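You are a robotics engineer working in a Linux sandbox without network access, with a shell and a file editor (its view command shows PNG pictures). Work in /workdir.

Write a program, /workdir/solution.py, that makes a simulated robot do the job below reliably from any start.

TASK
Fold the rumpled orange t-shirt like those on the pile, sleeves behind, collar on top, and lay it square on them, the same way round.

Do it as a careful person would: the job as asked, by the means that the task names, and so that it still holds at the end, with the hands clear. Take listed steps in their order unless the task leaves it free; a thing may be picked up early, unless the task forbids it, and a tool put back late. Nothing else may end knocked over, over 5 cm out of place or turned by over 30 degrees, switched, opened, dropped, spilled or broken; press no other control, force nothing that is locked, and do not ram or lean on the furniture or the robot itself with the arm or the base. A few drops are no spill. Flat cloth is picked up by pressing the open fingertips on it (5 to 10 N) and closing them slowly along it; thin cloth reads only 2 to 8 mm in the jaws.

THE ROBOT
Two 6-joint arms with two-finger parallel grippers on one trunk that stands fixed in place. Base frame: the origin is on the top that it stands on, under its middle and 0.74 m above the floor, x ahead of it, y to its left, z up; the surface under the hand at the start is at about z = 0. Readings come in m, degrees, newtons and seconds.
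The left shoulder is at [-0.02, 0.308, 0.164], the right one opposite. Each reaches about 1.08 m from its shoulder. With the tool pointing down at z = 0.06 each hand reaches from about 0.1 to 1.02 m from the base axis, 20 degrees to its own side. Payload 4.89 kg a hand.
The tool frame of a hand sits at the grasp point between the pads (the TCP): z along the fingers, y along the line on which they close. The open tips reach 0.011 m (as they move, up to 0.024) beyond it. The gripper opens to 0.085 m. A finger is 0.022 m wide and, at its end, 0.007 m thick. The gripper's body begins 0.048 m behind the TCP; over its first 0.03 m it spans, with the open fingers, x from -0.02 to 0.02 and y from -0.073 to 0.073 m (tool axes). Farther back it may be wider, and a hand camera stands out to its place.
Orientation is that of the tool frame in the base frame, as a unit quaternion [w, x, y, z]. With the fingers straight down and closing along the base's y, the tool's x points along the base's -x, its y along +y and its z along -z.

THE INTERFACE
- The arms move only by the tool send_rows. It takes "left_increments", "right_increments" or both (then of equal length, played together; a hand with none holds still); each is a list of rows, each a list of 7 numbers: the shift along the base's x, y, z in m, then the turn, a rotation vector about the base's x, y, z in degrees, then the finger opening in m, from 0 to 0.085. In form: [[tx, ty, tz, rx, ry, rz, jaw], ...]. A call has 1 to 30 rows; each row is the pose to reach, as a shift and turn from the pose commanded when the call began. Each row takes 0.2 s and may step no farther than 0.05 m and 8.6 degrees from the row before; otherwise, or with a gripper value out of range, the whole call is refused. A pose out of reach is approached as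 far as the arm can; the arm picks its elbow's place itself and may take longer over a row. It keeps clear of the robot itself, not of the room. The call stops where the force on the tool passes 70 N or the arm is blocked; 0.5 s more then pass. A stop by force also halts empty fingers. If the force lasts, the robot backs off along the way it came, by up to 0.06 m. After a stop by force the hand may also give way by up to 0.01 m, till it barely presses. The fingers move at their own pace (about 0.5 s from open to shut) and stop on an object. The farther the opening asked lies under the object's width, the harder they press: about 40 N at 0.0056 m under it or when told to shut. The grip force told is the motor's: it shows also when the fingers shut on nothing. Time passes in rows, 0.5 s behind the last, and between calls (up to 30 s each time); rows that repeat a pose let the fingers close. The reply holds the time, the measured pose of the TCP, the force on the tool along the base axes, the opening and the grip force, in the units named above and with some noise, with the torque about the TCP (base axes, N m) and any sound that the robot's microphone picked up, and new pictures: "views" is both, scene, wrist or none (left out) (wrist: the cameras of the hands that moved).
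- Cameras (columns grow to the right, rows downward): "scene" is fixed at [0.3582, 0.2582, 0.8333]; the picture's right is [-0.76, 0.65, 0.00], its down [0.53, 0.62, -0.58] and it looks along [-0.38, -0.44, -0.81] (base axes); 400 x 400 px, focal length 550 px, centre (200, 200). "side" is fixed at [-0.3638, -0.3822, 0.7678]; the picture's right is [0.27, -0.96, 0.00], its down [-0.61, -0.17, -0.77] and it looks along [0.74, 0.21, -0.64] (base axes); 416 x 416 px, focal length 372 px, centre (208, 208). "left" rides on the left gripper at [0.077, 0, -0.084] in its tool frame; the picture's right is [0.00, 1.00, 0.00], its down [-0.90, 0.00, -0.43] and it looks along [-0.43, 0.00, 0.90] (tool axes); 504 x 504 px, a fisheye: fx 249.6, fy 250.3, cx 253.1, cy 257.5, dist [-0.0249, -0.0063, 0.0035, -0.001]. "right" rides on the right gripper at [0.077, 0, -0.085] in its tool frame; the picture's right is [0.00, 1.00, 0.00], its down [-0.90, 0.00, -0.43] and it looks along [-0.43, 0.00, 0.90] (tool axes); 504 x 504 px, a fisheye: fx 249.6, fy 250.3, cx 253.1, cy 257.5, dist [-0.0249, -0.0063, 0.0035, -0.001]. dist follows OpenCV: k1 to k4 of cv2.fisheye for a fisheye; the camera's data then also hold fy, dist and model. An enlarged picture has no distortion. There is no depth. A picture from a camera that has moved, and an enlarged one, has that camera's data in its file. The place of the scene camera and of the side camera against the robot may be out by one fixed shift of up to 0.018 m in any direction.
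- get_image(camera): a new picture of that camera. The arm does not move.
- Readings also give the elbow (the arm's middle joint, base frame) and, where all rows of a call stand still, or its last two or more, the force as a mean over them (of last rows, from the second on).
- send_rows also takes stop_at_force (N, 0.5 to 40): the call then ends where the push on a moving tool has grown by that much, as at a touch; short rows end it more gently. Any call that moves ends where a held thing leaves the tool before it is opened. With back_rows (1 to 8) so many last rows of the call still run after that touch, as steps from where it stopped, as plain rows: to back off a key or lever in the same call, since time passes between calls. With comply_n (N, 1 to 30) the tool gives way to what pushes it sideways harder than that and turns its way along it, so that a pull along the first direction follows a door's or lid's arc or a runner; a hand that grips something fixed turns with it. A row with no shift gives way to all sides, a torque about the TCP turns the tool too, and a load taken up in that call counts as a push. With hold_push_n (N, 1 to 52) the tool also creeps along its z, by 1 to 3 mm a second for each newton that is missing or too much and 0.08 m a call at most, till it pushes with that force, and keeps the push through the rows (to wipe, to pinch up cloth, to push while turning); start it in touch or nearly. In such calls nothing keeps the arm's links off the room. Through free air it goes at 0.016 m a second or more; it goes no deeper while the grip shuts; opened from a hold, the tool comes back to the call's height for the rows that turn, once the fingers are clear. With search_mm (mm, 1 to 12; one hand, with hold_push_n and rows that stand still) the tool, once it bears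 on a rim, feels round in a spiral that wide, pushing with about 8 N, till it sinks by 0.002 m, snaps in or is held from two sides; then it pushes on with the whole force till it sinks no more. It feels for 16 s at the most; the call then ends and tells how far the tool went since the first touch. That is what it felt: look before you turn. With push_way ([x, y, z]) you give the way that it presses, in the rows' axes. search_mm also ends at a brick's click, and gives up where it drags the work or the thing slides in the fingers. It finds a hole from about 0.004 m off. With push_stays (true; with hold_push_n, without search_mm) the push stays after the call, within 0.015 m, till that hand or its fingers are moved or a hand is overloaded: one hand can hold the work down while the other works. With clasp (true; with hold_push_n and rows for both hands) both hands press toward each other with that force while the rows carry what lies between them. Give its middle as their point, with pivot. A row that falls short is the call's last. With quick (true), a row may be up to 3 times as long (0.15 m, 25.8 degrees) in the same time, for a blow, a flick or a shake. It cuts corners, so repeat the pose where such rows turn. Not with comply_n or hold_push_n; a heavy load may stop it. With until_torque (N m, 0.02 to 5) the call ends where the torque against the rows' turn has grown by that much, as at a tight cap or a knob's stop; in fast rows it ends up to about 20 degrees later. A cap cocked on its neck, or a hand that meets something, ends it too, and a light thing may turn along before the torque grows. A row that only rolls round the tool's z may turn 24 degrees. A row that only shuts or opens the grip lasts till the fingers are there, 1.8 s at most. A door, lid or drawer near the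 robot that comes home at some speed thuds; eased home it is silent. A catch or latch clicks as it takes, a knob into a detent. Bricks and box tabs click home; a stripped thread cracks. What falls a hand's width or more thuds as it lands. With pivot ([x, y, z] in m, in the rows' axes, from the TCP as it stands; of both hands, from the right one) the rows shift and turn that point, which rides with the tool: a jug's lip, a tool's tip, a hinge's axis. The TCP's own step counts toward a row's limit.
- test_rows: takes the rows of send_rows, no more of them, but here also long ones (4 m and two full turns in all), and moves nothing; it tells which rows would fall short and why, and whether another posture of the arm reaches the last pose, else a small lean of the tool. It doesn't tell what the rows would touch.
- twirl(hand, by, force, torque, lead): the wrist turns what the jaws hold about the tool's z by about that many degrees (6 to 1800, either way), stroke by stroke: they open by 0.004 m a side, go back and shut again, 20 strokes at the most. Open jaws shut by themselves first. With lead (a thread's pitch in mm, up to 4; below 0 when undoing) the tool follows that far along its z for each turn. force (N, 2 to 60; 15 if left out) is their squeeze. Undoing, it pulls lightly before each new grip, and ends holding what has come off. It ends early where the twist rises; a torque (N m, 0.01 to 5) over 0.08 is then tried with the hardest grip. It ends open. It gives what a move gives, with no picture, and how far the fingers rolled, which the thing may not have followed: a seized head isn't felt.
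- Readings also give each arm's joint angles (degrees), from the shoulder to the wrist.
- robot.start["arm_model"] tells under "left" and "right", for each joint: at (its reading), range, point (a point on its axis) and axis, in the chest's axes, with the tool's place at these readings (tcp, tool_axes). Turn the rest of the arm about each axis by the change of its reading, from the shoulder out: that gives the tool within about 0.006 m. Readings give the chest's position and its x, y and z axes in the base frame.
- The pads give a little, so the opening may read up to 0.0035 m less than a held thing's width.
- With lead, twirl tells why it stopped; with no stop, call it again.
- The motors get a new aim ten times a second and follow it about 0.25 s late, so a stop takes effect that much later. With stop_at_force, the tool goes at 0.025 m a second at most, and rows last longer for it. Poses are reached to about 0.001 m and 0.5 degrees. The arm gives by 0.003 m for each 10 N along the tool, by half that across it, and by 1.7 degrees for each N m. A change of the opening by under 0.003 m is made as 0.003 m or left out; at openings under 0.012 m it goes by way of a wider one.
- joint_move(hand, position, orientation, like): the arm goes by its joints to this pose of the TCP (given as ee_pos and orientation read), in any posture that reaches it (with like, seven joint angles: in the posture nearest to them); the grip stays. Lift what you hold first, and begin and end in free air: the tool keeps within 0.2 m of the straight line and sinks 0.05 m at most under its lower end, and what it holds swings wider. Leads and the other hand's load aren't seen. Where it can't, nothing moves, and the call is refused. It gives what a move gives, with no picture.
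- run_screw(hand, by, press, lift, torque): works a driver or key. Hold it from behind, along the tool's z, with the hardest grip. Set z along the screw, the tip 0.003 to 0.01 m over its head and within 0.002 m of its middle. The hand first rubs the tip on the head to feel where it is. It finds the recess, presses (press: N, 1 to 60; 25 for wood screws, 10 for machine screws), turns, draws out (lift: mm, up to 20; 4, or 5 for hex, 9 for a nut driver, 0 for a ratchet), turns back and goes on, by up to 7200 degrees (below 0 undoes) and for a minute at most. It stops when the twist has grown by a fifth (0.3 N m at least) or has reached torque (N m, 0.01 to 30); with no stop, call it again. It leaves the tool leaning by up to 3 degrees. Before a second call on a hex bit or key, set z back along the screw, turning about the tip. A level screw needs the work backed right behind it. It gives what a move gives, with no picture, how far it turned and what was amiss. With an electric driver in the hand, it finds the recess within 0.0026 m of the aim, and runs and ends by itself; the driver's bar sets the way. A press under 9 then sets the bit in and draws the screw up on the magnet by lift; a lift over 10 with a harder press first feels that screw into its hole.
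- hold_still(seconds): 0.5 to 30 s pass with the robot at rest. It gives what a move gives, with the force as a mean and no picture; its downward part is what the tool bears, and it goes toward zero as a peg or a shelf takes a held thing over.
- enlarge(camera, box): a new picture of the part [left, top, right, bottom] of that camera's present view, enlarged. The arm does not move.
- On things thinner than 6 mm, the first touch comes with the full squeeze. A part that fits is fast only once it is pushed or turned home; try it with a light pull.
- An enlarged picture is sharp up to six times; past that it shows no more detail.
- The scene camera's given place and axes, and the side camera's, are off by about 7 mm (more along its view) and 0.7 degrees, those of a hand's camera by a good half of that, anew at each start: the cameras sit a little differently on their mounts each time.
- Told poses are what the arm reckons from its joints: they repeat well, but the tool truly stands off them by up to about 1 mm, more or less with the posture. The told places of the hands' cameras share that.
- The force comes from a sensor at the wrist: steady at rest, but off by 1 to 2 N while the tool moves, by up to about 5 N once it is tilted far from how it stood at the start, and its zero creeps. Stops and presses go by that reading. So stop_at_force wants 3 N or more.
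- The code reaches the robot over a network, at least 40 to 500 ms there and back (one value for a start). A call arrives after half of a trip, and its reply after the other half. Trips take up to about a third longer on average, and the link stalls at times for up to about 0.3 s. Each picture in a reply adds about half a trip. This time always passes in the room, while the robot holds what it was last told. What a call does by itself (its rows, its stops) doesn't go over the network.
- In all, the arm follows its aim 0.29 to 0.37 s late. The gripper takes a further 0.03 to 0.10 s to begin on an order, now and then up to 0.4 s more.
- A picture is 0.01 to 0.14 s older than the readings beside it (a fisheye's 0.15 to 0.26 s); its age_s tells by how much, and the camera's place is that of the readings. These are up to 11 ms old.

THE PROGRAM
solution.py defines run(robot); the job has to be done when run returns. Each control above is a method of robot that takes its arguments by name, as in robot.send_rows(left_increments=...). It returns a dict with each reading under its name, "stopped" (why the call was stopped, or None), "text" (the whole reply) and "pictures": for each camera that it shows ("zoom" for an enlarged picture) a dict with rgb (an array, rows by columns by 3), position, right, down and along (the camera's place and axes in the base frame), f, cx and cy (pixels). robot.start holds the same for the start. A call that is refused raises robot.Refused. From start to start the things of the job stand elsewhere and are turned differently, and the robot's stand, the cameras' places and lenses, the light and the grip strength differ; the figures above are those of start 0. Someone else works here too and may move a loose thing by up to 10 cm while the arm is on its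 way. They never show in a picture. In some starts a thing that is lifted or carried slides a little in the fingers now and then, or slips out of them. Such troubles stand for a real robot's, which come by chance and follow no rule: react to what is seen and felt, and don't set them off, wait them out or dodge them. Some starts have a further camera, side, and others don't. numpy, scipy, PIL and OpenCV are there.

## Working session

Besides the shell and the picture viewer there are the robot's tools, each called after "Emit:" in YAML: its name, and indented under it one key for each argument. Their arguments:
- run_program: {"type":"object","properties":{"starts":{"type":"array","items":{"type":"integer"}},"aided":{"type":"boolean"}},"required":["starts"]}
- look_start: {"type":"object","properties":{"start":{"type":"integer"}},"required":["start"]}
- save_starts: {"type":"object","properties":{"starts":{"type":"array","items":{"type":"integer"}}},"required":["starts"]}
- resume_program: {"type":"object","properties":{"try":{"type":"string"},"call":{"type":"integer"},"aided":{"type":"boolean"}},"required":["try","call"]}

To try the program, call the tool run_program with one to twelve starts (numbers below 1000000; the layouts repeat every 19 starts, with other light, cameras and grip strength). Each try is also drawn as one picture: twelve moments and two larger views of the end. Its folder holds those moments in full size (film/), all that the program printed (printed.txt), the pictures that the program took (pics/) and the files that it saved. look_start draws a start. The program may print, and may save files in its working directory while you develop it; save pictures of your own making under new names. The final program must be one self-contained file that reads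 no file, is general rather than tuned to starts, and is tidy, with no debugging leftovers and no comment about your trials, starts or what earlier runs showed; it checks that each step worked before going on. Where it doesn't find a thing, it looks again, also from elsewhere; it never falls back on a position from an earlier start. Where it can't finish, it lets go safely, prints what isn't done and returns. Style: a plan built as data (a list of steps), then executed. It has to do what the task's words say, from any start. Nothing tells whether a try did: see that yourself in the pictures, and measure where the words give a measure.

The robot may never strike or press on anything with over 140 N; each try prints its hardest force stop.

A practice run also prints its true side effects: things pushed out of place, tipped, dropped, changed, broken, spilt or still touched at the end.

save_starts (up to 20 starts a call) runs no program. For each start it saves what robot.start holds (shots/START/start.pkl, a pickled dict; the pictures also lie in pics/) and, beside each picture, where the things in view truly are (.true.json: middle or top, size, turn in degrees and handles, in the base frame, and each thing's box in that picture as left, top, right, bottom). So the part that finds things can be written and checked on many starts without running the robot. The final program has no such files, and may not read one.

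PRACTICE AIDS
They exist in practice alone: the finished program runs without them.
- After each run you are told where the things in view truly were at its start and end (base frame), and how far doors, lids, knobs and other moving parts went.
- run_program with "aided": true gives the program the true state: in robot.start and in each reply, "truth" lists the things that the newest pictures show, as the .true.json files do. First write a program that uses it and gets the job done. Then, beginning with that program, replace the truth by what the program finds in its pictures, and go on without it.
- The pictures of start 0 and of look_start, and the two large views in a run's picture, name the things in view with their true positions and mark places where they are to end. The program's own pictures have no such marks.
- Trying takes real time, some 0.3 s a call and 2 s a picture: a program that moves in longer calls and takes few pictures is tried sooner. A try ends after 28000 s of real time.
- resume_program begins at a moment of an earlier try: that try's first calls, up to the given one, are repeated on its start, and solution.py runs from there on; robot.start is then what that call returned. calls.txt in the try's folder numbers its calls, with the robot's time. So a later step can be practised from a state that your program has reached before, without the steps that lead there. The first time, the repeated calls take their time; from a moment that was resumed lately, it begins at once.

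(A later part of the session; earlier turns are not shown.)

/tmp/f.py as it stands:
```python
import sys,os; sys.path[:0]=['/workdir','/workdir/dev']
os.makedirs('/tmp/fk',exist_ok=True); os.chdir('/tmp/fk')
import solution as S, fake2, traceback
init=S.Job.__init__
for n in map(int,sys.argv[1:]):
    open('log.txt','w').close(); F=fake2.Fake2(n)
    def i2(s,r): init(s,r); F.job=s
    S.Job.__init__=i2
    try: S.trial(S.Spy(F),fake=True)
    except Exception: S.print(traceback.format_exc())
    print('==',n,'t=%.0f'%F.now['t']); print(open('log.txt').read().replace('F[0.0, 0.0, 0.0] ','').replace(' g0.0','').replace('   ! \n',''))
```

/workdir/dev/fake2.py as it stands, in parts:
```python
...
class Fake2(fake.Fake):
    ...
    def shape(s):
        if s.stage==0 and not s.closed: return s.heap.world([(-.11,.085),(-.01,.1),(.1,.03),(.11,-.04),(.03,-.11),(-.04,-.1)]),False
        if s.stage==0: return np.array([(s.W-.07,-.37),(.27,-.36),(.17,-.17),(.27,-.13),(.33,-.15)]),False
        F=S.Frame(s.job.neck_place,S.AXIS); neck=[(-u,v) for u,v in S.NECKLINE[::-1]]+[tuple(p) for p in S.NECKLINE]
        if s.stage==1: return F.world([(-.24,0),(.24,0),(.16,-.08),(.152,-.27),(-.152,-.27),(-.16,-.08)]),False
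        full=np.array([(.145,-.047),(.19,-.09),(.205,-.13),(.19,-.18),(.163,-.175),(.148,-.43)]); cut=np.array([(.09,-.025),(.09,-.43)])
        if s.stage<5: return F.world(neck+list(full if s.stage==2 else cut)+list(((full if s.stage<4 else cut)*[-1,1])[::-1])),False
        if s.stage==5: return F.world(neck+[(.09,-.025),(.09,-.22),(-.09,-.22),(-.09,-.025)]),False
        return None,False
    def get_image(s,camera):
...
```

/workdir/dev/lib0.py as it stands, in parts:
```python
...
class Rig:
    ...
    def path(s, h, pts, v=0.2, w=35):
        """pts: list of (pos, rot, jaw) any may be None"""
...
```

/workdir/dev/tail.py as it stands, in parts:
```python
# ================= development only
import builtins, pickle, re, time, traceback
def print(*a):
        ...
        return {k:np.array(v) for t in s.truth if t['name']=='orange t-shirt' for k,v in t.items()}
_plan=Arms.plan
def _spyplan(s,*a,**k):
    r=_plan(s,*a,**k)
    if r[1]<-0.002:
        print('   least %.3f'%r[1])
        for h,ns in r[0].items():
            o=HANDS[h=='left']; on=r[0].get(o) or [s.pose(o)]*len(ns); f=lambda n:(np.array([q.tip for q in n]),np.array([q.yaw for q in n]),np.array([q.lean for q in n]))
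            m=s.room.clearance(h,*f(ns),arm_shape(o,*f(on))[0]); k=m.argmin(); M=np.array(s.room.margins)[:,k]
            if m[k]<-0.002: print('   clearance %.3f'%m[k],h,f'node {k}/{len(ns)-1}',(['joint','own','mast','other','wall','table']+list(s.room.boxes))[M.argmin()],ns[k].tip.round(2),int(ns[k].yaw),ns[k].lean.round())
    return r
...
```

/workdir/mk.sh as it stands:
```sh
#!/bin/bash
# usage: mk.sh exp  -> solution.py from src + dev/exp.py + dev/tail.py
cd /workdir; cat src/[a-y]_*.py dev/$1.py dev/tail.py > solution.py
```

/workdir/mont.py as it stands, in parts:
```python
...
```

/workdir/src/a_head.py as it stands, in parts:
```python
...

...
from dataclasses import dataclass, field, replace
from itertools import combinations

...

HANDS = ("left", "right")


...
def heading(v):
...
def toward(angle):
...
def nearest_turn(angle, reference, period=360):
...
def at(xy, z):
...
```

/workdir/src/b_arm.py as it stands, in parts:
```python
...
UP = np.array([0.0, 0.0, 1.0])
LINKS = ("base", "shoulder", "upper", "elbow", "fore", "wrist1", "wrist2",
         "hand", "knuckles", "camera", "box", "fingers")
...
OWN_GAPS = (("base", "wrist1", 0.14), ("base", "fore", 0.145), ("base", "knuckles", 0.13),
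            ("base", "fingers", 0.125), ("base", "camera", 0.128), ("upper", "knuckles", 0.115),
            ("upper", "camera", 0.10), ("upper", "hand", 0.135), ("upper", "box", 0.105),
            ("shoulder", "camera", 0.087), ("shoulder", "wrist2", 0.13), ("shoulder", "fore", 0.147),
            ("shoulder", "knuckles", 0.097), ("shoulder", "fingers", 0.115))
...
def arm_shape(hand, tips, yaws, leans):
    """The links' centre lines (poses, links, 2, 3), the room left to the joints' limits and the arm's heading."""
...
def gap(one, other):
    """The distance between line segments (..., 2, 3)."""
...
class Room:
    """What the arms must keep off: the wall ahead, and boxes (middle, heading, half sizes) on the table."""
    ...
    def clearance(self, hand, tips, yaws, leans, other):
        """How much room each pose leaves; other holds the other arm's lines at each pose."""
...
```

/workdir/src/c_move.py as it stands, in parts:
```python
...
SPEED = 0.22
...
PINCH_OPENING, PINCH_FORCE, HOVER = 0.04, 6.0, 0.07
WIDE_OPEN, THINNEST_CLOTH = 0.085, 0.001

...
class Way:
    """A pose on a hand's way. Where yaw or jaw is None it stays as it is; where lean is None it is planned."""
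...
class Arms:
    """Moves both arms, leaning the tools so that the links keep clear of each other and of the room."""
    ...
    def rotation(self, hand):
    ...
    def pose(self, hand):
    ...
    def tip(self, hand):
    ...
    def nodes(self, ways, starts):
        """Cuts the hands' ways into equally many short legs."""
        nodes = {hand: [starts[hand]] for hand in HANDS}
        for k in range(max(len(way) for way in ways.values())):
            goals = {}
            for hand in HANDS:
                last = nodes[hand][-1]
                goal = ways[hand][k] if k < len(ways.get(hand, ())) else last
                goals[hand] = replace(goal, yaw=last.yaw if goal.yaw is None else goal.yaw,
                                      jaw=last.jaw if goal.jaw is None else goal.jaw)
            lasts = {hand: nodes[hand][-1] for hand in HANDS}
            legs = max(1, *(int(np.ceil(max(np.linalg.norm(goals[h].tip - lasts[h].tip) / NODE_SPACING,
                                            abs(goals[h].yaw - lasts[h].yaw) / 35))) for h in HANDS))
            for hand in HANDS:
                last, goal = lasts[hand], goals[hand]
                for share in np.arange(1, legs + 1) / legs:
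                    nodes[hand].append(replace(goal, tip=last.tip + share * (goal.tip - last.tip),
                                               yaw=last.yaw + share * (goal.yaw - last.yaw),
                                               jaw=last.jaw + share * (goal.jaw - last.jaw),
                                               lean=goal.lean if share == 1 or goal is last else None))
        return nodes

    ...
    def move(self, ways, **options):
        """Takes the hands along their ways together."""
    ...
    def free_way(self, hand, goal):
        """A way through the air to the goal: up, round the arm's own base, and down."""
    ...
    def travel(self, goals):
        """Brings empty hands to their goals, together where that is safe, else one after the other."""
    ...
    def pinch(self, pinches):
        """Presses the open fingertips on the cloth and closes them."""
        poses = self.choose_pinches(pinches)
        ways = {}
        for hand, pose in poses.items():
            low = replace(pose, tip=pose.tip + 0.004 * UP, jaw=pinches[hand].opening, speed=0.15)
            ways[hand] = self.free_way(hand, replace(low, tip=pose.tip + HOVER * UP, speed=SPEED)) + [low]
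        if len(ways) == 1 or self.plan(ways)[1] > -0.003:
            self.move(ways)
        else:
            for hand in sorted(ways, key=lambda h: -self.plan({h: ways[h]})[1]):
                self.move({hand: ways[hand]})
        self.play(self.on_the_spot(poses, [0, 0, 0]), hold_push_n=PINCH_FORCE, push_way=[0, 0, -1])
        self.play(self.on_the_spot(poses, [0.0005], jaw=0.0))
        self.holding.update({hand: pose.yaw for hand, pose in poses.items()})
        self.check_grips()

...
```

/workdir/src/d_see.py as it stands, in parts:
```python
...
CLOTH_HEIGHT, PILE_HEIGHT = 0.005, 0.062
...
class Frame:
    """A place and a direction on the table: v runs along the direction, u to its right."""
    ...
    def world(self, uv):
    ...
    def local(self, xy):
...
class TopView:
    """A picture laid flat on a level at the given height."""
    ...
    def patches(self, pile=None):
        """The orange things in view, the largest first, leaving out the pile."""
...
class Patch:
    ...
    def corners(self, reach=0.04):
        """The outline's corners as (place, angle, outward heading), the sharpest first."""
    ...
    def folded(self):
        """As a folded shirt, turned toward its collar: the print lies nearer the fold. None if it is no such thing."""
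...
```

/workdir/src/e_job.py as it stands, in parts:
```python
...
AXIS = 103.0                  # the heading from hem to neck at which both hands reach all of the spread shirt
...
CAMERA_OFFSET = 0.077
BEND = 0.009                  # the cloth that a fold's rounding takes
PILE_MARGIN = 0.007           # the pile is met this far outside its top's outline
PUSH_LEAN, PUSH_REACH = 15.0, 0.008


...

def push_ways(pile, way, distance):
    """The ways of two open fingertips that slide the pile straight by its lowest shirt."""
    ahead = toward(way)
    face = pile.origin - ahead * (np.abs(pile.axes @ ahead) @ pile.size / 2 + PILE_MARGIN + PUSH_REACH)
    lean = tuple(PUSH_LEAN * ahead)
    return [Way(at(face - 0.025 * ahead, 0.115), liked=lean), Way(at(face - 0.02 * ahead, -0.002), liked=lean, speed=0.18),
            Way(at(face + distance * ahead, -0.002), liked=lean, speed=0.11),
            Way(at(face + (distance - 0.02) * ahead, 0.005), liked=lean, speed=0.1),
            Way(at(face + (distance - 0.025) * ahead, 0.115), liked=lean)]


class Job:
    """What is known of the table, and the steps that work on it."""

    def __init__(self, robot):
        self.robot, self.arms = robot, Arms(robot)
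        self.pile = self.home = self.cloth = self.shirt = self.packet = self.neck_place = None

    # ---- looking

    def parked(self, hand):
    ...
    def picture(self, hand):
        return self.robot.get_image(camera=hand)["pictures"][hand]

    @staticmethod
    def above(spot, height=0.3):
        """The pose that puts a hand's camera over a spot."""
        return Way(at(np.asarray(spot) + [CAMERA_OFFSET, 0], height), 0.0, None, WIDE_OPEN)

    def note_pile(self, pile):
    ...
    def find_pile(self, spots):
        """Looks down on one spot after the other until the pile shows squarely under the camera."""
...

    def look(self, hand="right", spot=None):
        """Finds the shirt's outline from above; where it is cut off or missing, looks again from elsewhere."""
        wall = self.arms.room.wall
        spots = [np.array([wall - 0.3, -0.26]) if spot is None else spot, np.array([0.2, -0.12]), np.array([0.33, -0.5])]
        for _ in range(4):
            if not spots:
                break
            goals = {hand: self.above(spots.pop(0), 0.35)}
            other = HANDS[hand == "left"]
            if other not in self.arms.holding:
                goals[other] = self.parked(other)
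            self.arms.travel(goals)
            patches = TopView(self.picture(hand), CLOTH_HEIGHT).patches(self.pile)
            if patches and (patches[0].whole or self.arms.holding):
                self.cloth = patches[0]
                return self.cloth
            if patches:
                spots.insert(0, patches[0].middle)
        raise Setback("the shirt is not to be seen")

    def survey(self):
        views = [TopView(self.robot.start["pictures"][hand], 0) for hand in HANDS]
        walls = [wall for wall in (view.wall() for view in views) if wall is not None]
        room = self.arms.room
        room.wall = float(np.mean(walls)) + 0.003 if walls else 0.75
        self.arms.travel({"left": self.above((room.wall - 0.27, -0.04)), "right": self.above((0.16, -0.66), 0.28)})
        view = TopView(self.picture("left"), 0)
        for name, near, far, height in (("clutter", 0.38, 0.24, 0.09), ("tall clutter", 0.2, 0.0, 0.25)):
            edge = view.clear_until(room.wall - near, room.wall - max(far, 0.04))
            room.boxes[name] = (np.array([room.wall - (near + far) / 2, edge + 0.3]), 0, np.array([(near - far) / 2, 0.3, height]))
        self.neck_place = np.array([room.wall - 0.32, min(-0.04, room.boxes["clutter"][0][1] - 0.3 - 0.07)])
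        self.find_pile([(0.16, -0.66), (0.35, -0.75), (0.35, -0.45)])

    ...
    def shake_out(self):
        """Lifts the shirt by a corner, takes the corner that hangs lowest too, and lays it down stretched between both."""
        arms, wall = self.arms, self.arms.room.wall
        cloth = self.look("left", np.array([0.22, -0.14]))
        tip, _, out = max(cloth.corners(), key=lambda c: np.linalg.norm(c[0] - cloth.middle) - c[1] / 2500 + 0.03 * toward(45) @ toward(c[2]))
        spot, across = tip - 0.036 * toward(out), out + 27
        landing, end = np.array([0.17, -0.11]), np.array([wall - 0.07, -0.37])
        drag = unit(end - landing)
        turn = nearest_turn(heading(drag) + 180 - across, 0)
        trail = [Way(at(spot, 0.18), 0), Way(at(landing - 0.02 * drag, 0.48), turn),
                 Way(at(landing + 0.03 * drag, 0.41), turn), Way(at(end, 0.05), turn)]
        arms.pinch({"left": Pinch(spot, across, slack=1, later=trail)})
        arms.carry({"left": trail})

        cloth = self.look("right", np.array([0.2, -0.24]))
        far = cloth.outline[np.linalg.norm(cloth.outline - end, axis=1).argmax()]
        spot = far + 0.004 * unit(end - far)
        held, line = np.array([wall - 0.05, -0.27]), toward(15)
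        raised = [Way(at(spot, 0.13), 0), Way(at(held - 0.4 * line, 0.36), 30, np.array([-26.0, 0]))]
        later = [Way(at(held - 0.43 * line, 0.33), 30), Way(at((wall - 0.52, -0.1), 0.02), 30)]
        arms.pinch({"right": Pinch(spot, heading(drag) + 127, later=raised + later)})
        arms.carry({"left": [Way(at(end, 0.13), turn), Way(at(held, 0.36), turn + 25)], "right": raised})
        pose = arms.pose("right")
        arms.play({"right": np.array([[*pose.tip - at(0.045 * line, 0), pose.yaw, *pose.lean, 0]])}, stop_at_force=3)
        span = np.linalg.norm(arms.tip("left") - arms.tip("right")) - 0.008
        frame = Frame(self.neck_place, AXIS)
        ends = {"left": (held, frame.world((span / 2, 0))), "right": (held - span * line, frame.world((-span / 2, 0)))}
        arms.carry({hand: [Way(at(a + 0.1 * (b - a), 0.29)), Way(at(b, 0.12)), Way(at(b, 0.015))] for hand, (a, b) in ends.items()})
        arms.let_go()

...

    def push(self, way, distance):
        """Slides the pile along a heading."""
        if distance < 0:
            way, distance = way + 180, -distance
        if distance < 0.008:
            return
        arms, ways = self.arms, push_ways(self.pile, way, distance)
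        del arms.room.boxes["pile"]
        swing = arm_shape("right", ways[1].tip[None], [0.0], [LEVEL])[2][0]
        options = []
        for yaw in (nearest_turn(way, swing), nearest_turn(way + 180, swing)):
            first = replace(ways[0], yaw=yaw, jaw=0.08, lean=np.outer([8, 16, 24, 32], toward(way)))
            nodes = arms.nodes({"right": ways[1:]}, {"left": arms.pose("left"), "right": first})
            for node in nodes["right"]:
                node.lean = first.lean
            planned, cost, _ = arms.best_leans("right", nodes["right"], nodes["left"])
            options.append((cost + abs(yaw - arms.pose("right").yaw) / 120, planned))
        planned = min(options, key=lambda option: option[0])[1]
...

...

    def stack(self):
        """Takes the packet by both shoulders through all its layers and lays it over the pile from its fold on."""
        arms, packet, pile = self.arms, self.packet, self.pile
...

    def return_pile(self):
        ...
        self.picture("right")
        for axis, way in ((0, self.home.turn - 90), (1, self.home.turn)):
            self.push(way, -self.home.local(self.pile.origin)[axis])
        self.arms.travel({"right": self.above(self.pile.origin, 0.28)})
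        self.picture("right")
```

View /workdir/v/a.png

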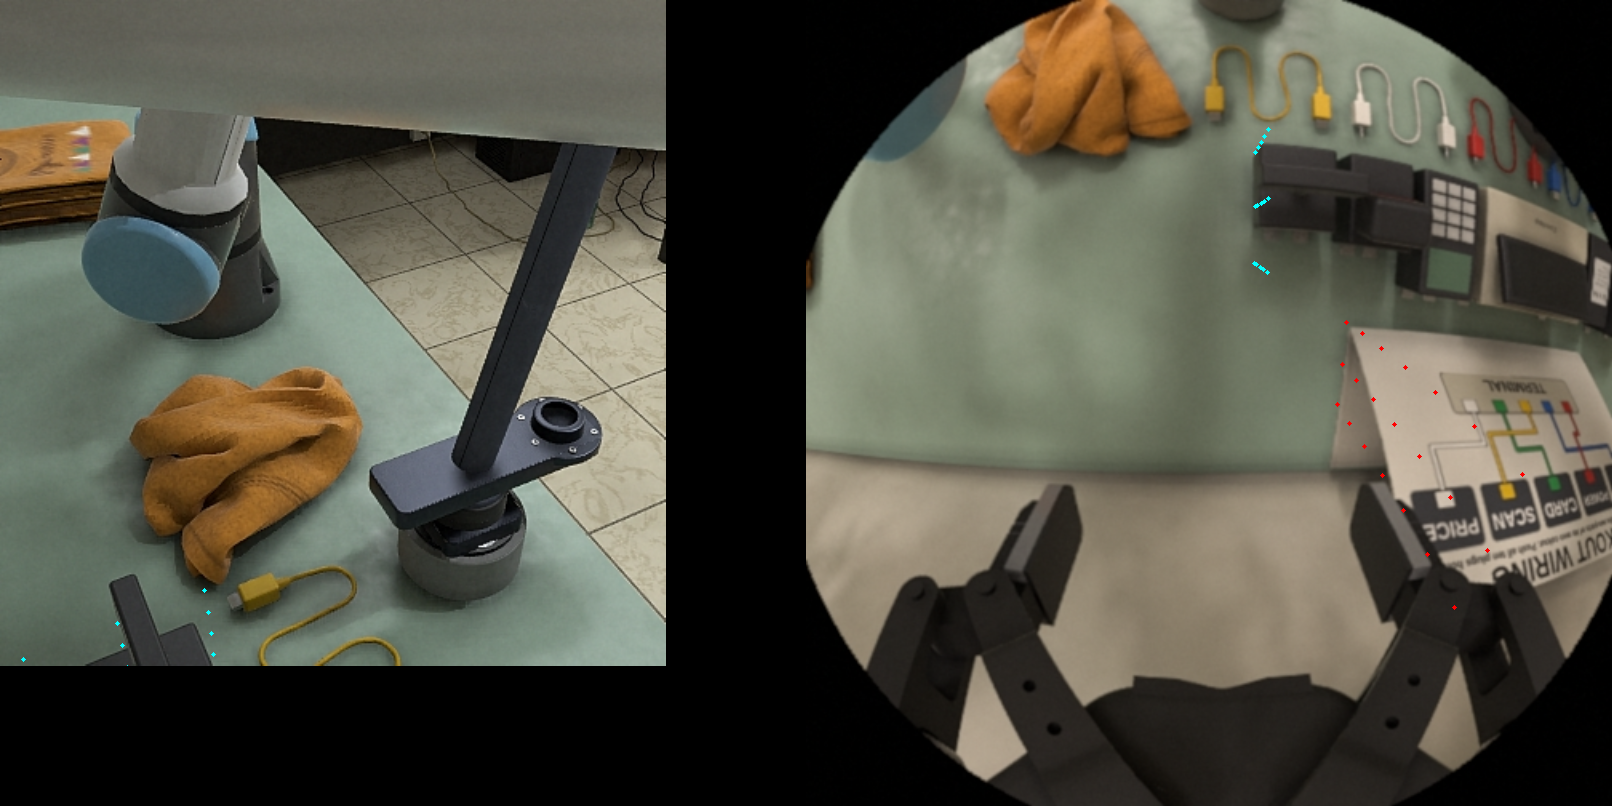

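```bash
cd /workdir; python3 - <<'E'
s=open('src/e_job.py').read()
s=s.replace('(("clutter", 0.38, 0.24, 0.09), ("tall clutter", 0.2, 0.0, 0.25))','(("clutter", 0.39, 0.27, 0.08), ("tall clutter", 0.14, 0.0, 0.24))')
s=s.replace("self.neck_place = np.array([room.wall - 0.32, min(-0.04, room.boxes[\"clutter\"][0][1] - 0.3 - 0.07)])",
 "self.neck_place = np.array([min(0.3, room.wall - 0.315), min(-0.02, room.boxes[\"clutter\"][0][1] - 0.3 - 0.06)])")
s=s.replace("        frame = Frame(self.neck_place, AXIS)\n        ends","        frame = Frame(np.array([wall - 0.32, min(-0.045, self.neck_place[1] - 0.01)]), AXIS)\n        ends")
open('src/e_job.py','w').write(s)
s=open('src/c_move.py').read()
s=s.replace("ways[hand] = self.free_way(hand, replace(low, tip=pose.tip + HOVER * UP, speed=SPEED)) + [low]",
"hover = replace(low, tip=pose.tip + HOVER * UP, lean=None, liked=tuple(pose.lean), speed=SPEED)\n            ways[hand] = self.free_way(hand, hover) + [low]")
open('src/c_move.py','w').write(s)
s=open('dev/fake2.py').read()
s=s.replace("if s.stage==1: return F.world(","if s.stage==1: return S.Frame(np.array([s.W-.32,-.045]),S.AXIS).world(")
open('dev/fake2.py','w').write(s)
s=open('dev/tail.py').read()
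s=s.replace("        print('   least %.3f'%r[1])\n","")
s=s.replace("_plan=Arms.plan\ndef _spyplan(s,*a,**k):\n    r=_plan(s,*a,**k)\n    if r[1]<-0.002:","_plan=Arms.plan\ndef _spyplan(s,*a,**k):\n    r=_plan(s,*a,**k)\n    if r[1]<-0.002 and sys._getframe(1).f_code.co_name=='move':")
s=s.replace("import builtins,","import sys, builtins,")
s=s.replace("print('   clearance %.3f'%m[k],h,","print('   clearance %.3f'%m[k],[f.name for f in traceback.extract_stack()[-6:-2] if f.name not in ('trial','fold','run','<module>')],h,")
open('dev/tail.py','w').write(s)
E
./mk.sh e10; (python3 /tmp/f.py 0 3 16 2 7 13 > /tmp/o1 & python3 /tmp/f.py 1 4 5 9 10 18 >/tmp/o2; wait); cat /tmp/o1 /tmp/o2 | grep -v '^#\|reaches\|^Room\|MARK\|True\|Slab\|^$'
```

```text
== 0 t=160
   clearance -0.003 ['fetch_pile', 'push'] right node 10/14 own [ 0.09 -0.67 -0.  ] -16 [ 8. -2.]
== 3 t=162
   clearance -0.003 ['fold_up', 'pinch'] left node 11/11 wall [ 0.45 -0.43  0.01] -124 [-5. -7.]
   clearance -0.003 ['fold_up', 'carry'] left node 0/8 wall [ 0.45 -0.43  0.01] -124 [-5. -7.]
   clearance -0.013 ['fetch_pile', 'push'] right node 10/14 own [ 0.06 -0.65 -0.  ] -19 [ 30. -11.]
== 16 t=162
   clearance -0.006 ['fold_side', 'pinch'] right node 7/7 pile [ 0.25 -0.46  0.01] 82 [ 2. 16.]
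   clearance -0.005 ['fold_side', 'carry'] right node 0/5 pile [ 0.25 -0.46  0.01] 82 [ 2. 16.]
   clearance -0.003 ['fetch_pile', 'push'] right node 10/14 own [ 0.21 -0.61 -0.  ] 19 [30. 10.]
== 2 t=158
== 7 t=158
== 13 t=104
   clearance -0.004 ['return_pile', 'push'] right node 6/14 wall [ 0.5  -0.64  0.12] 7 [-8. -1.]
   clearance -0.029 ['fetch_pile', 'push'] right node 10/14 own [ 0.15 -0.63 -0.  ] -7 [ 8. -1.]
Traceback (most recent call last):
  File "/tmp/f.py", line 9, in <module>
  File "/workdir/solution.py", line 883, in trial
    j.fetch_pile(); print(j.home,j.pile); robot.mark(j,'fetched')
    ~~~~~~~~~~~~^^
  File "/workdir/solution.py", line 846, in fetch_pile
    self.push(way, self.pile.local(goal)[axis])
    ~~~~~~~~~^^^^^^^^^^^^^^^^^^^^^^^^^^^^^^^^^^
  File "/workdir/solution.py", line 836, in push
    arms.move({"right": arms.free_way("right", planned[0]) + planned[1:]})
    ~~~~~~~~~^^^^^^^^^^^^^^^^^^^^^^^^^^^^^^^^^^^^^^^^^^^^^^^^^^^^^^^^^^^^^
  File "/workdir/solution.py", line 260, in move
    raise Setback("there is no clear way for the arms")
solution.Setback: there is no clear way for the arms
== 1 t=151
   clearance -0.007 ['return_pile', 'push'] right node 9/14 own [ 0.32 -0.41 -0.  ] -70 [ 3. -8.]
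   clearance -0.025 ['return_pile', 'push'] right node 6/16 wall [ 0.53 -0.57  0.12] 20 [-8. -3.]
Traceback (most recent call last):
  File "/tmp/f.py", line 9, in <module>
  File "/workdir/solution.py", line 884, in trial
    j.stack(); j.return_pile()
               ~~~~~~~~~~~~~^^
  File "/workdir/solution.py", line 872, in return_pile
    self.push(way, -self.home.local(self.pile.origin)[axis])
    ~~~~~~~~~^^^^^^^^^^^^^^^^^^^^^^^^^^^^^^^^^^^^^^^^^^^^^^^
  File "/workdir/solution.py", line 836, in push
    arms.move({"right": arms.free_way("right", planned[0]) + planned[1:]})
    ~~~~~~~~~^^^^^^^^^^^^^^^^^^^^^^^^^^^^^^^^^^^^^^^^^^^^^^^^^^^^^^^^^^^^^
  File "/workdir/solution.py", line 260, in move
    raise Setback("there is no clear way for the arms")
solution.Setback: there is no clear way for the arms
== 4 t=159
== 5 t=150
   clearance -0.010 ['return_pile', 'push'] right node 9/14 own [ 0.32 -0.43 -0.  ] -70 [ 3. -8.]
   clearance -0.043 ['return_pile', 'push'] right node 6/14 wall [ 0.55 -0.62  0.12] 19 [-8. -3.]
Traceback (most recent call last):
  File "/tmp/f.py", line 9, in <module>
  File "/workdir/solution.py", line 884, in trial
    j.stack(); j.return_pile()
               ~~~~~~~~~~~~~^^
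  File "/workdir/solution.py", line 872, in return_pile
    self.push(way, -self.home.local(self.pile.origin)[axis])
    ~~~~~~~~~^^^^^^^^^^^^^^^^^^^^^^^^^^^^^^^^^^^^^^^^^^^^^^^
  File "/workdir/solution.py", line 836, in push
    arms.move({"right": arms.free_way("right", planned[0]) + planned[1:]})
    ~~~~~~~~~^^^^^^^^^^^^^^^^^^^^^^^^^^^^^^^^^^^^^^^^^^^^^^^^^^^^^^^^^^^^^
  File "/workdir/solution.py", line 260, in move
    raise Setback("there is no clear way for the arms")
solution.Setback: there is no clear way for the arms
== 9 t=113
   clearance -0.013 ['fold_side', 'pinch'] right node 7/7 own [ 0.23 -0.48  0.01] -57 [-9. 13.]
   clearance -0.013 ['fold_side', 'carry'] right node 0/5 own [ 0.23 -0.48  0.01] -57 [-9. 13.]
   clearance -0.003 ['fold_up', 'pinch'] left node 11/11 wall [ 0.45 -0.43  0.01] -124 [-5. -7.]
   clearance -0.003 ['fold_up', 'carry'] left node 0/8 wall [ 0.45 -0.43  0.01] -124 [-5. -7.]
   clearance -0.116 ['fetch_pile', 'push'] right node 8/12 own [ 0.09 -0.56 -0.  ] -20 [23. -8.]
Traceback (most recent call last):
  File "/tmp/f.py", line 9, in <module>
  File "/workdir/solution.py", line 883, in trial
    j.fetch_pile(); print(j.home,j.pile); robot.mark(j,'fetched')
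    ~~~~~~~~~~~~^^
  File "/workdir/solution.py", line 846, in fetch_pile
    self.push(way, self.pile.local(goal)[axis])
    ~~~~~~~~~^^^^^^^^^^^^^^^^^^^^^^^^^^^^^^^^^^
  File "/workdir/solution.py", line 836, in push
    arms.move({"right": arms.free_way("right", planned[0]) + planned[1:]})
    ~~~~~~~~~^^^^^^^^^^^^^^^^^^^^^^^^^^^^^^^^^^^^^^^^^^^^^^^^^^^^^^^^^^^^^
  File "/workdir/solution.py", line 260, in move
    raise Setback("there is no clear way for the arms")
solution.Setback: there is no clear way for the arms
== 10 t=160
   clearance -0.018 ['fetch_pile', 'push'] right node 12/15 own [ 0.24 -0.58 -0.  ] 20 [8. 3.]
   clearance -0.017 ['fetch_pile', 'push'] right node 11/15 own [ 0.14 -0.62 -0.  ] 0 [32.  0.]
   clearance -0.010 ['return_pile', 'push'] right node 9/13 own [ 0.31 -0.4  -0.  ] -70 [ 3. -8.]
== 18 t=157
   clearance -0.004 ['return_pile', 'push'] right node 6/14 wall [ 0.5  -0.64  0.12] 7 [-8. -1.]
```

```bash
cd /workdir; cat > /tmp/t4.py <<'E'
import sys; sys.path.insert(0,'/tmp')
from t1 import *
R=Room(); other=arm_shape('left',np.array([[0.34,0.12,0.3]]),np.array([0.]),np.zeros((1,2)))[0]
xs=np.arange(-0.06,0.27,0.01)
for y in (-0.6,-0.62,-0.65,-0.68):
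  for yaw in (0,-180):
    row=[]
    for side in (0,5,10,15,20,30):
        tips=np.c_[xs,0*xs+y,0*xs]; n=len(xs); yw=np.full(n,float(yaw)); ln=np.tile([10.,side],(n,1))
        m=R.clearance('right',tips,yw,ln,np.repeat(other,n,0)); k=m.argmin()
        lines=arm_shape('right',tips[k:k+1],yw[:1],ln[:1])[0][0]
        g=[(gap(lines[LINKS.index(a)],lines[LINKS.index(b)])-c,a,b) for a,b,c in OWN_GAPS]
        row.append('%d:%.3f@%.2f %s'%(side,m[k],xs[k],'-'.join(min(g)[1:]) if np.array(R.margins)[:,k].argmin()==1 else np.array(R.margins)[:,k].argmin()))
    print(y,yaw,row)
E
python3 /tmp/t4.py; grep -h "folded" runs/0*/printed.txt 2>/dev/null | head -3; ls runs/010_start0
```

```text
-0.6 0 ['0:-0.037@0.15 shoulder-fore', '5:-0.022@0.12 shoulder-fore', '10:-0.003@0.11 shoulder-fore', '15:0.017@0.11 shoulder-fore', '20:0.030@0.14 upper-knuckles', '30:0.018@-0.06 5']
-0.6 -180 ['0:-0.037@0.15 shoulder-fore', '5:-0.022@0.12 shoulder-fore', '10:-0.003@0.11 shoulder-fore', '15:0.017@0.11 shoulder-fore', '20:0.030@0.14 upper-knuckles', '30:0.018@-0.06 5']
-0.62 0 ['0:-0.029@0.13 shoulder-fore', '5:-0.009@0.12 shoulder-fore', '10:0.012@0.11 shoulder-fore', '15:0.034@0.11 shoulder-fore', '20:0.032@-0.06 5', '30:0.018@-0.06 5']
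-0.62 -180 ['0:-0.029@0.13 shoulder-fore', '5:-0.009@0.12 shoulder-fore', '10:0.012@0.11 shoulder-fore', '15:0.034@0.11 shoulder-fore', '20:0.032@-0.06 5', '30:0.018@-0.06 5']
-0.65 0 ['0:-0.009@0.12 shoulder-fore', '5:0.014@0.12 shoulder-fore', '10:0.037@0.11 shoulder-fore', '15:0.039@-0.06 5', '20:0.032@-0.06 5', '30:0.018@-0.06 5']
-0.65 -180 ['0:-0.009@0.12 shoulder-fore', '5:0.014@0.12 shoulder-fore', '10:0.037@0.11 shoulder-fore', '15:0.039@-0.06 5', '20:0.032@-0.06 5', '30:0.018@-0.06 5']
-0.68 0 ['0:0.015@0.12 shoulder-fore', '5:0.040@0.12 shoulder-fore', '10:0.044@-0.06 5', '15:0.039@-0.06 5', '20:0.032@-0.06 5', '30:0.018@-0.06 5']
-0.68 -180 ['0:0.015@0.12 shoulder-fore', '5:0.040@0.12 shoulder-fore', '10:0.044@-0.06 5', '15:0.039@-0.06 5', '20:0.032@-0.06 5', '30:0.018@-0.06 5']
calls.txt
film
film.png
log.txt
p001_right.pkl
p002_right.pkl
p003_right.pkl
p004_right.pkl
p005_right.pkl
p006_right.pkl
p007_right.pkl
p008_left.pkl
p009_right.pkl
pics
printed.txt
solution.py
```

```bash
cd /workdir; python3 - <<'E'
s=open('src/e_job.py').read()
i=s.index("def push_ways"); j=s.index("class Job")
s=s[:i]+s[j:]
s=s.replace('''PILE_MARGIN = 0.007           # the pile is met this far outside its top's outline
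PUSH_LEAN, PUSH_REACH = 15.0, 0.008
''','''PILE_MARGIN = 0.007           # the pile is met this far outside its top's outline
''')
i=s.index("    def push(self"); j=s.index("    def stack(self)")
s=s[:i]+'''    def push(self, shift):
        """Slides the pile straight, by its lowest shirt, pushing on the side that faces away from the shift."""
        if np.linalg.norm(shift) < 0.008:
            return
        pile = self.pile
        facing = nearest_turn(pile.turn, heading(shift), 90)
        depth = np.abs(pile.axes @ toward(facing)) @ pile.size / 2 + PILE_MARGIN
        del self.arms.room.boxes["pile"]
        try:
            self.arms.slide("right", pile.origin - shift * depth / (shift @ toward(facing)), facing, shift)
        finally:
            self.note_pile(replace(pile, origin=pile.origin + shift))

    def fetch_pile(self):
        """Slides the pile out to where both hands reach it: ahead along its length, then to the left."""
        self.arms.travel({"left": self.parked("left")})
        self.find_pile([self.pile.origin])
        self.home = self.home or self.pile
        goal = np.array([min(0.36, self.arms.room.wall - 0.265), -0.47])
        self.push(toward(self.pile.turn) * (goal - self.pile.origin)[0] / toward(self.pile.turn)[0])
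        self.push(goal - self.pile.origin)
        self.find_pile([self.pile.origin])

'''+s[j:]
i=s.index("        for axis, way in ((0, self.home.turn - 90)"); j=s.index("        self.arms.travel({\"right\": self.above(self.pile.origin, 0.28)})\n        self.picture")
s=s[:i]+'''        self.push(np.array([0, self.home.local(self.pile.origin)[0] / toward(self.home.turn)[0]]))
        self.push(self.home.origin - self.pile.origin)
'''+s[j:]
open('src/e_job.py','w').write(s)
s=open('src/c_move.py').read()
s=s.replace("WIDE_OPEN, THINNEST","PUSH_OPENING, FINGER_HALF = 0.055, 0.011\nWIDE_OPEN, THINNEST")
s+='''
    def slide(self, hand, touch, facing, shift):
        """Pushes a thing by the shift with both open fingertips, low on its side at touch, leaning so that they go first."""
        ahead, other = toward(facing), self.pose(HANDS[hand == "left"])
        touch = touch - FINGER_HALF * ahead
        track = np.linspace(touch - 0.025 * ahead, touch + shift, 12)
        others = np.repeat(arm_shape(HANDS[hand == "left"], other.tip[None], [other.yaw], [other.lean])[0], len(track), 0)
        swing = arm_shape(hand, at(track[6], 0)[None], [0.0], [[0, 0]])[2][0]
        options = []
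        for flip, forward, aside in product((0, 180), (8, 14, 22), (0, -6, 6, -12, 12)):
            yaw, lean = nearest_turn(facing + flip, swing), forward * ahead + aside * toward(facing + 90)
            height = np.radians(FINGER_HALF * forward + (PUSH_OPENING / 2 + 0.007) * abs(aside))
            margin = self.room.clearance(hand, np.c_[track, np.full(len(track), height)], np.full(len(track), yaw),
                                         np.tile(lean, (len(track), 1)), others).min()
            cost = (max(0.012 - margin, 0) / 0.004) ** 2 + (aside / 10) ** 2 + ((forward - 14) / 10) ** 2
            options.append((cost + abs(yaw - self.pose(hand).yaw) / 240, yaw, lean, height))
        _, yaw, lean, height = min(options, key=lambda option: option[0])
        back = track[-1] - 0.025 * ahead
        ways = [Way(at(spot, z), yaw, lean, PUSH_OPENING, speed=speed) for spot, z, speed in (
            (track[0], 0.115, SPEED), (track[0], height, 0.18), (touch, height, 0.08), (track[-1], height, 0.11),
            (back, height + 0.005, 0.1), (back, 0.115, SPEED))]
        self.move({hand: self.free_way(hand, ways[0]) + ways[1:]})
'''
s=s.replace("lean=goal.lean if share == 1 or goal is last else None))","lean=goal.lean if share == 1 or goal.lean is last.lean else None))")
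open('src/c_move.py','w').write(s)
E
sed -i 's/from itertools import combinations/from itertools import combinations, product/' src/a_head.py
./mk.sh e10; (python3 /tmp/f.py 0 3 16 2 7 13 > /tmp/o1 & python3 /tmp/f.py 1 4 5 9 10 18 >/tmp/o2; wait); cat /tmp/o1 /tmp/o2 | grep -v '^#\|reaches\|^Room\|MARK\|True\|Slab\|^$\|^ *File\|^ *~'
```

```text
== 0 t=161
== 3 t=163
== 16 t=161
   clearance -0.006 ['fold_side', 'pinch'] right node 7/7 pile [ 0.25 -0.46  0.01] 82 [ 2. 16.]
   clearance -0.005 ['fold_side', 'carry'] right node 0/5 pile [ 0.25 -0.46  0.01] 82 [ 2. 16.]
== 2 t=157
== 7 t=159
== 13 t=157
== 1 t=161
== 4 t=162
   clearance -0.003 ['fold_up', 'pinch'] left node 11/11 wall [ 0.45 -0.43  0.01] -124 [-5. -7.]
   clearance -0.003 ['fold_up', 'carry'] left node 0/8 wall [ 0.45 -0.43  0.01] -124 [-5. -7.]
== 5 t=158
== 9 t=113
   clearance -0.013 ['fold_side', 'pinch'] right node 7/7 own [ 0.23 -0.48  0.01] -57 [-9. 13.]
   clearance -0.013 ['fold_side', 'carry'] right node 0/5 own [ 0.23 -0.48  0.01] -57 [-9. 13.]
   clearance -0.003 ['fold_up', 'pinch'] left node 11/11 wall [ 0.45 -0.43  0.01] -124 [-5. -7.]
   clearance -0.003 ['fold_up', 'carry'] left node 0/8 wall [ 0.45 -0.43  0.01] -124 [-5. -7.]
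   clearance -0.058 ['fetch_pile', 'push', 'slide'] right node 7/14 own [ 0.08 -0.56  0.06] -20 [12.  9.]
Traceback (most recent call last):
solution.Setback: there is no clear way for the arms
== 10 t=158
== 18 t=157
```

```bash
cd /workdir; python3 - <<'E'
s=open('src/e_job.py').read()
s=s.replace('''        return self.robot.get_image(camera=hand)["pictures"][hand]
''','''        picture = self.robot.get_image(camera=hand)["pictures"][hand]
        return {**picture, "position": picture["position"] + self.arms.rotation(hand).apply(self.camera_shift[hand])}
''')
s=s.replace('''        self.pile = self.home =''','''        self.camera_shift = {hand: np.zeros(3) for hand in HANDS}
        self.pile = self.home =''')
s=s.replace('''    def above(spot, height=0.3):''','''    def above(spot, height=0.3, yaw=0.0):''')
s=s.replace("Way(at(np.asarray(spot) + [CAMERA_OFFSET, 0], height), 0.0, None, WIDE_OPEN)","Way(at(spot + CAMERA_OFFSET * toward(yaw), height), yaw, None, WIDE_OPEN)")
s=s.replace('''    def look(self, hand''','''    def calibrate(self):
        """Sees the pile with the right camera turned two ways, and so finds how far it sits off its told place."""
        places, turns = [], []
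        for yaw in (0.0, -160.0):
            self.arms.travel({"right": self.above(self.pile.origin, 0.36, yaw)})
            piles = [patch.folded() for patch in TopView(self.picture("right"), PILE_HEIGHT).patches()]
            places += [pile.origin for pile in piles if pile and np.linalg.norm(pile.origin - self.pile.origin) < 0.03]
            turns.append(self.arms.rotation("right").as_matrix()[:2, :2])
        if len(places) == 2:
            self.camera_shift["right"][:2] += np.linalg.solve(turns[0] - turns[1], places[1] - places[0])

    def look(self, hand''')
open('src/e_job.py','w').write(s)
E
cat > dev/e11.py <<'E'

def trial(robot,fake=False):
    j=Job(robot); j.survey(); print(j.arms.room.wall,j.neck_place,[b[0][1]-0.3 for b in j.arms.room.boxes.values()][:2],j.pile)
    j.calibrate(); print('shift',j.camera_shift['right']); j.find_pile([j.pile.origin]); print('pile',j.pile)
    c=j.look('left',np.array([0.22,-0.14])); print([(p,int(a),int(h)) for p,a,h in c.corners()])
E
./mk.sh e11; python3 /tmp/f.py 0 3 7| grep -v '^#'
```

```text
== 0 t=17
0.5990000000000006 [ 0.284 -0.02 ] [np.float64(0.06800000000000095), np.float64(0.16600000000000104)] Slab(origin=array([ 0.12092424, -0.68299737]), turn=np.float64(-16.0), size=array([0.17559311, 0.21685877]))
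shift [5.56011903e-05 9.81466123e-05 0.00000000e+00]
pile Slab(origin=array([ 0.12070338, -0.68348448]), turn=np.float64(-16.0), size=array([0.17545706, 0.21710583]))
[(array([ 0.324, -0.08 ]), 84, 40), (array([ 0.126, -0.1  ]), 126, 127), (array([ 0.148, -0.26 ]), 129, -123), (array([ 0.098, -0.164]), 130, -178), (array([ 0.218, -0.266]), 141, -70), (array([ 0.312, -0.178]), 144, -26)]

== 3 t=17
0.5960000000000006 [ 0.281 -0.042] [np.float64(0.018000000000000904), np.float64(0.11600000000000099)] Slab(origin=array([ 0.16991866, -0.73827805]), turn=np.float64(-14.0), size=array([0.17538606, 0.21741975]))
shift [ 5.22637383e-05 -1.02459154e-04  0.00000000e+00]
pile Slab(origin=array([ 0.17003391, -0.73794456]), turn=np.float64(-14.0), size=array([0.17592981, 0.21740568]))
[(array([ 0.196, -0.05 ]), 87, 66), (array([ 0.018, -0.138]), 124, 149), (array([ 0.092, -0.28 ]), 129, -105), (array([ 0.016, -0.208]), 134, -157), (array([ 0.16 , -0.264]), 137, -52), (array([ 0.22, -0.15]), 145, -8)]

== 7 t=17
0.5970000000000006 [ 0.282 -0.02 ] [np.float64(0.06800000000000095), np.float64(0.16600000000000104)] Slab(origin=array([ 0.063, -0.623]), turn=np.float64(0.0), size=array([0.175, 0.219]))
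shift [-2.30780473e-05  3.15636169e-04  0.00000000e+00]
pile Slab(origin=array([ 0.062, -0.621]), turn=np.float64(0.0), size=array([0.175, 0.217]))
[(array([ 0.332, -0.104]), 87, 39), (array([ 0.134, -0.112]), 127, 123), (array([ 0.146, -0.272]), 132, -127), (array([ 0.104, -0.172]), 138, 176), (array([ 0.214, -0.284]), 138, -75), (array([ 0.316, -0.2  ]), 143, -28)]
```

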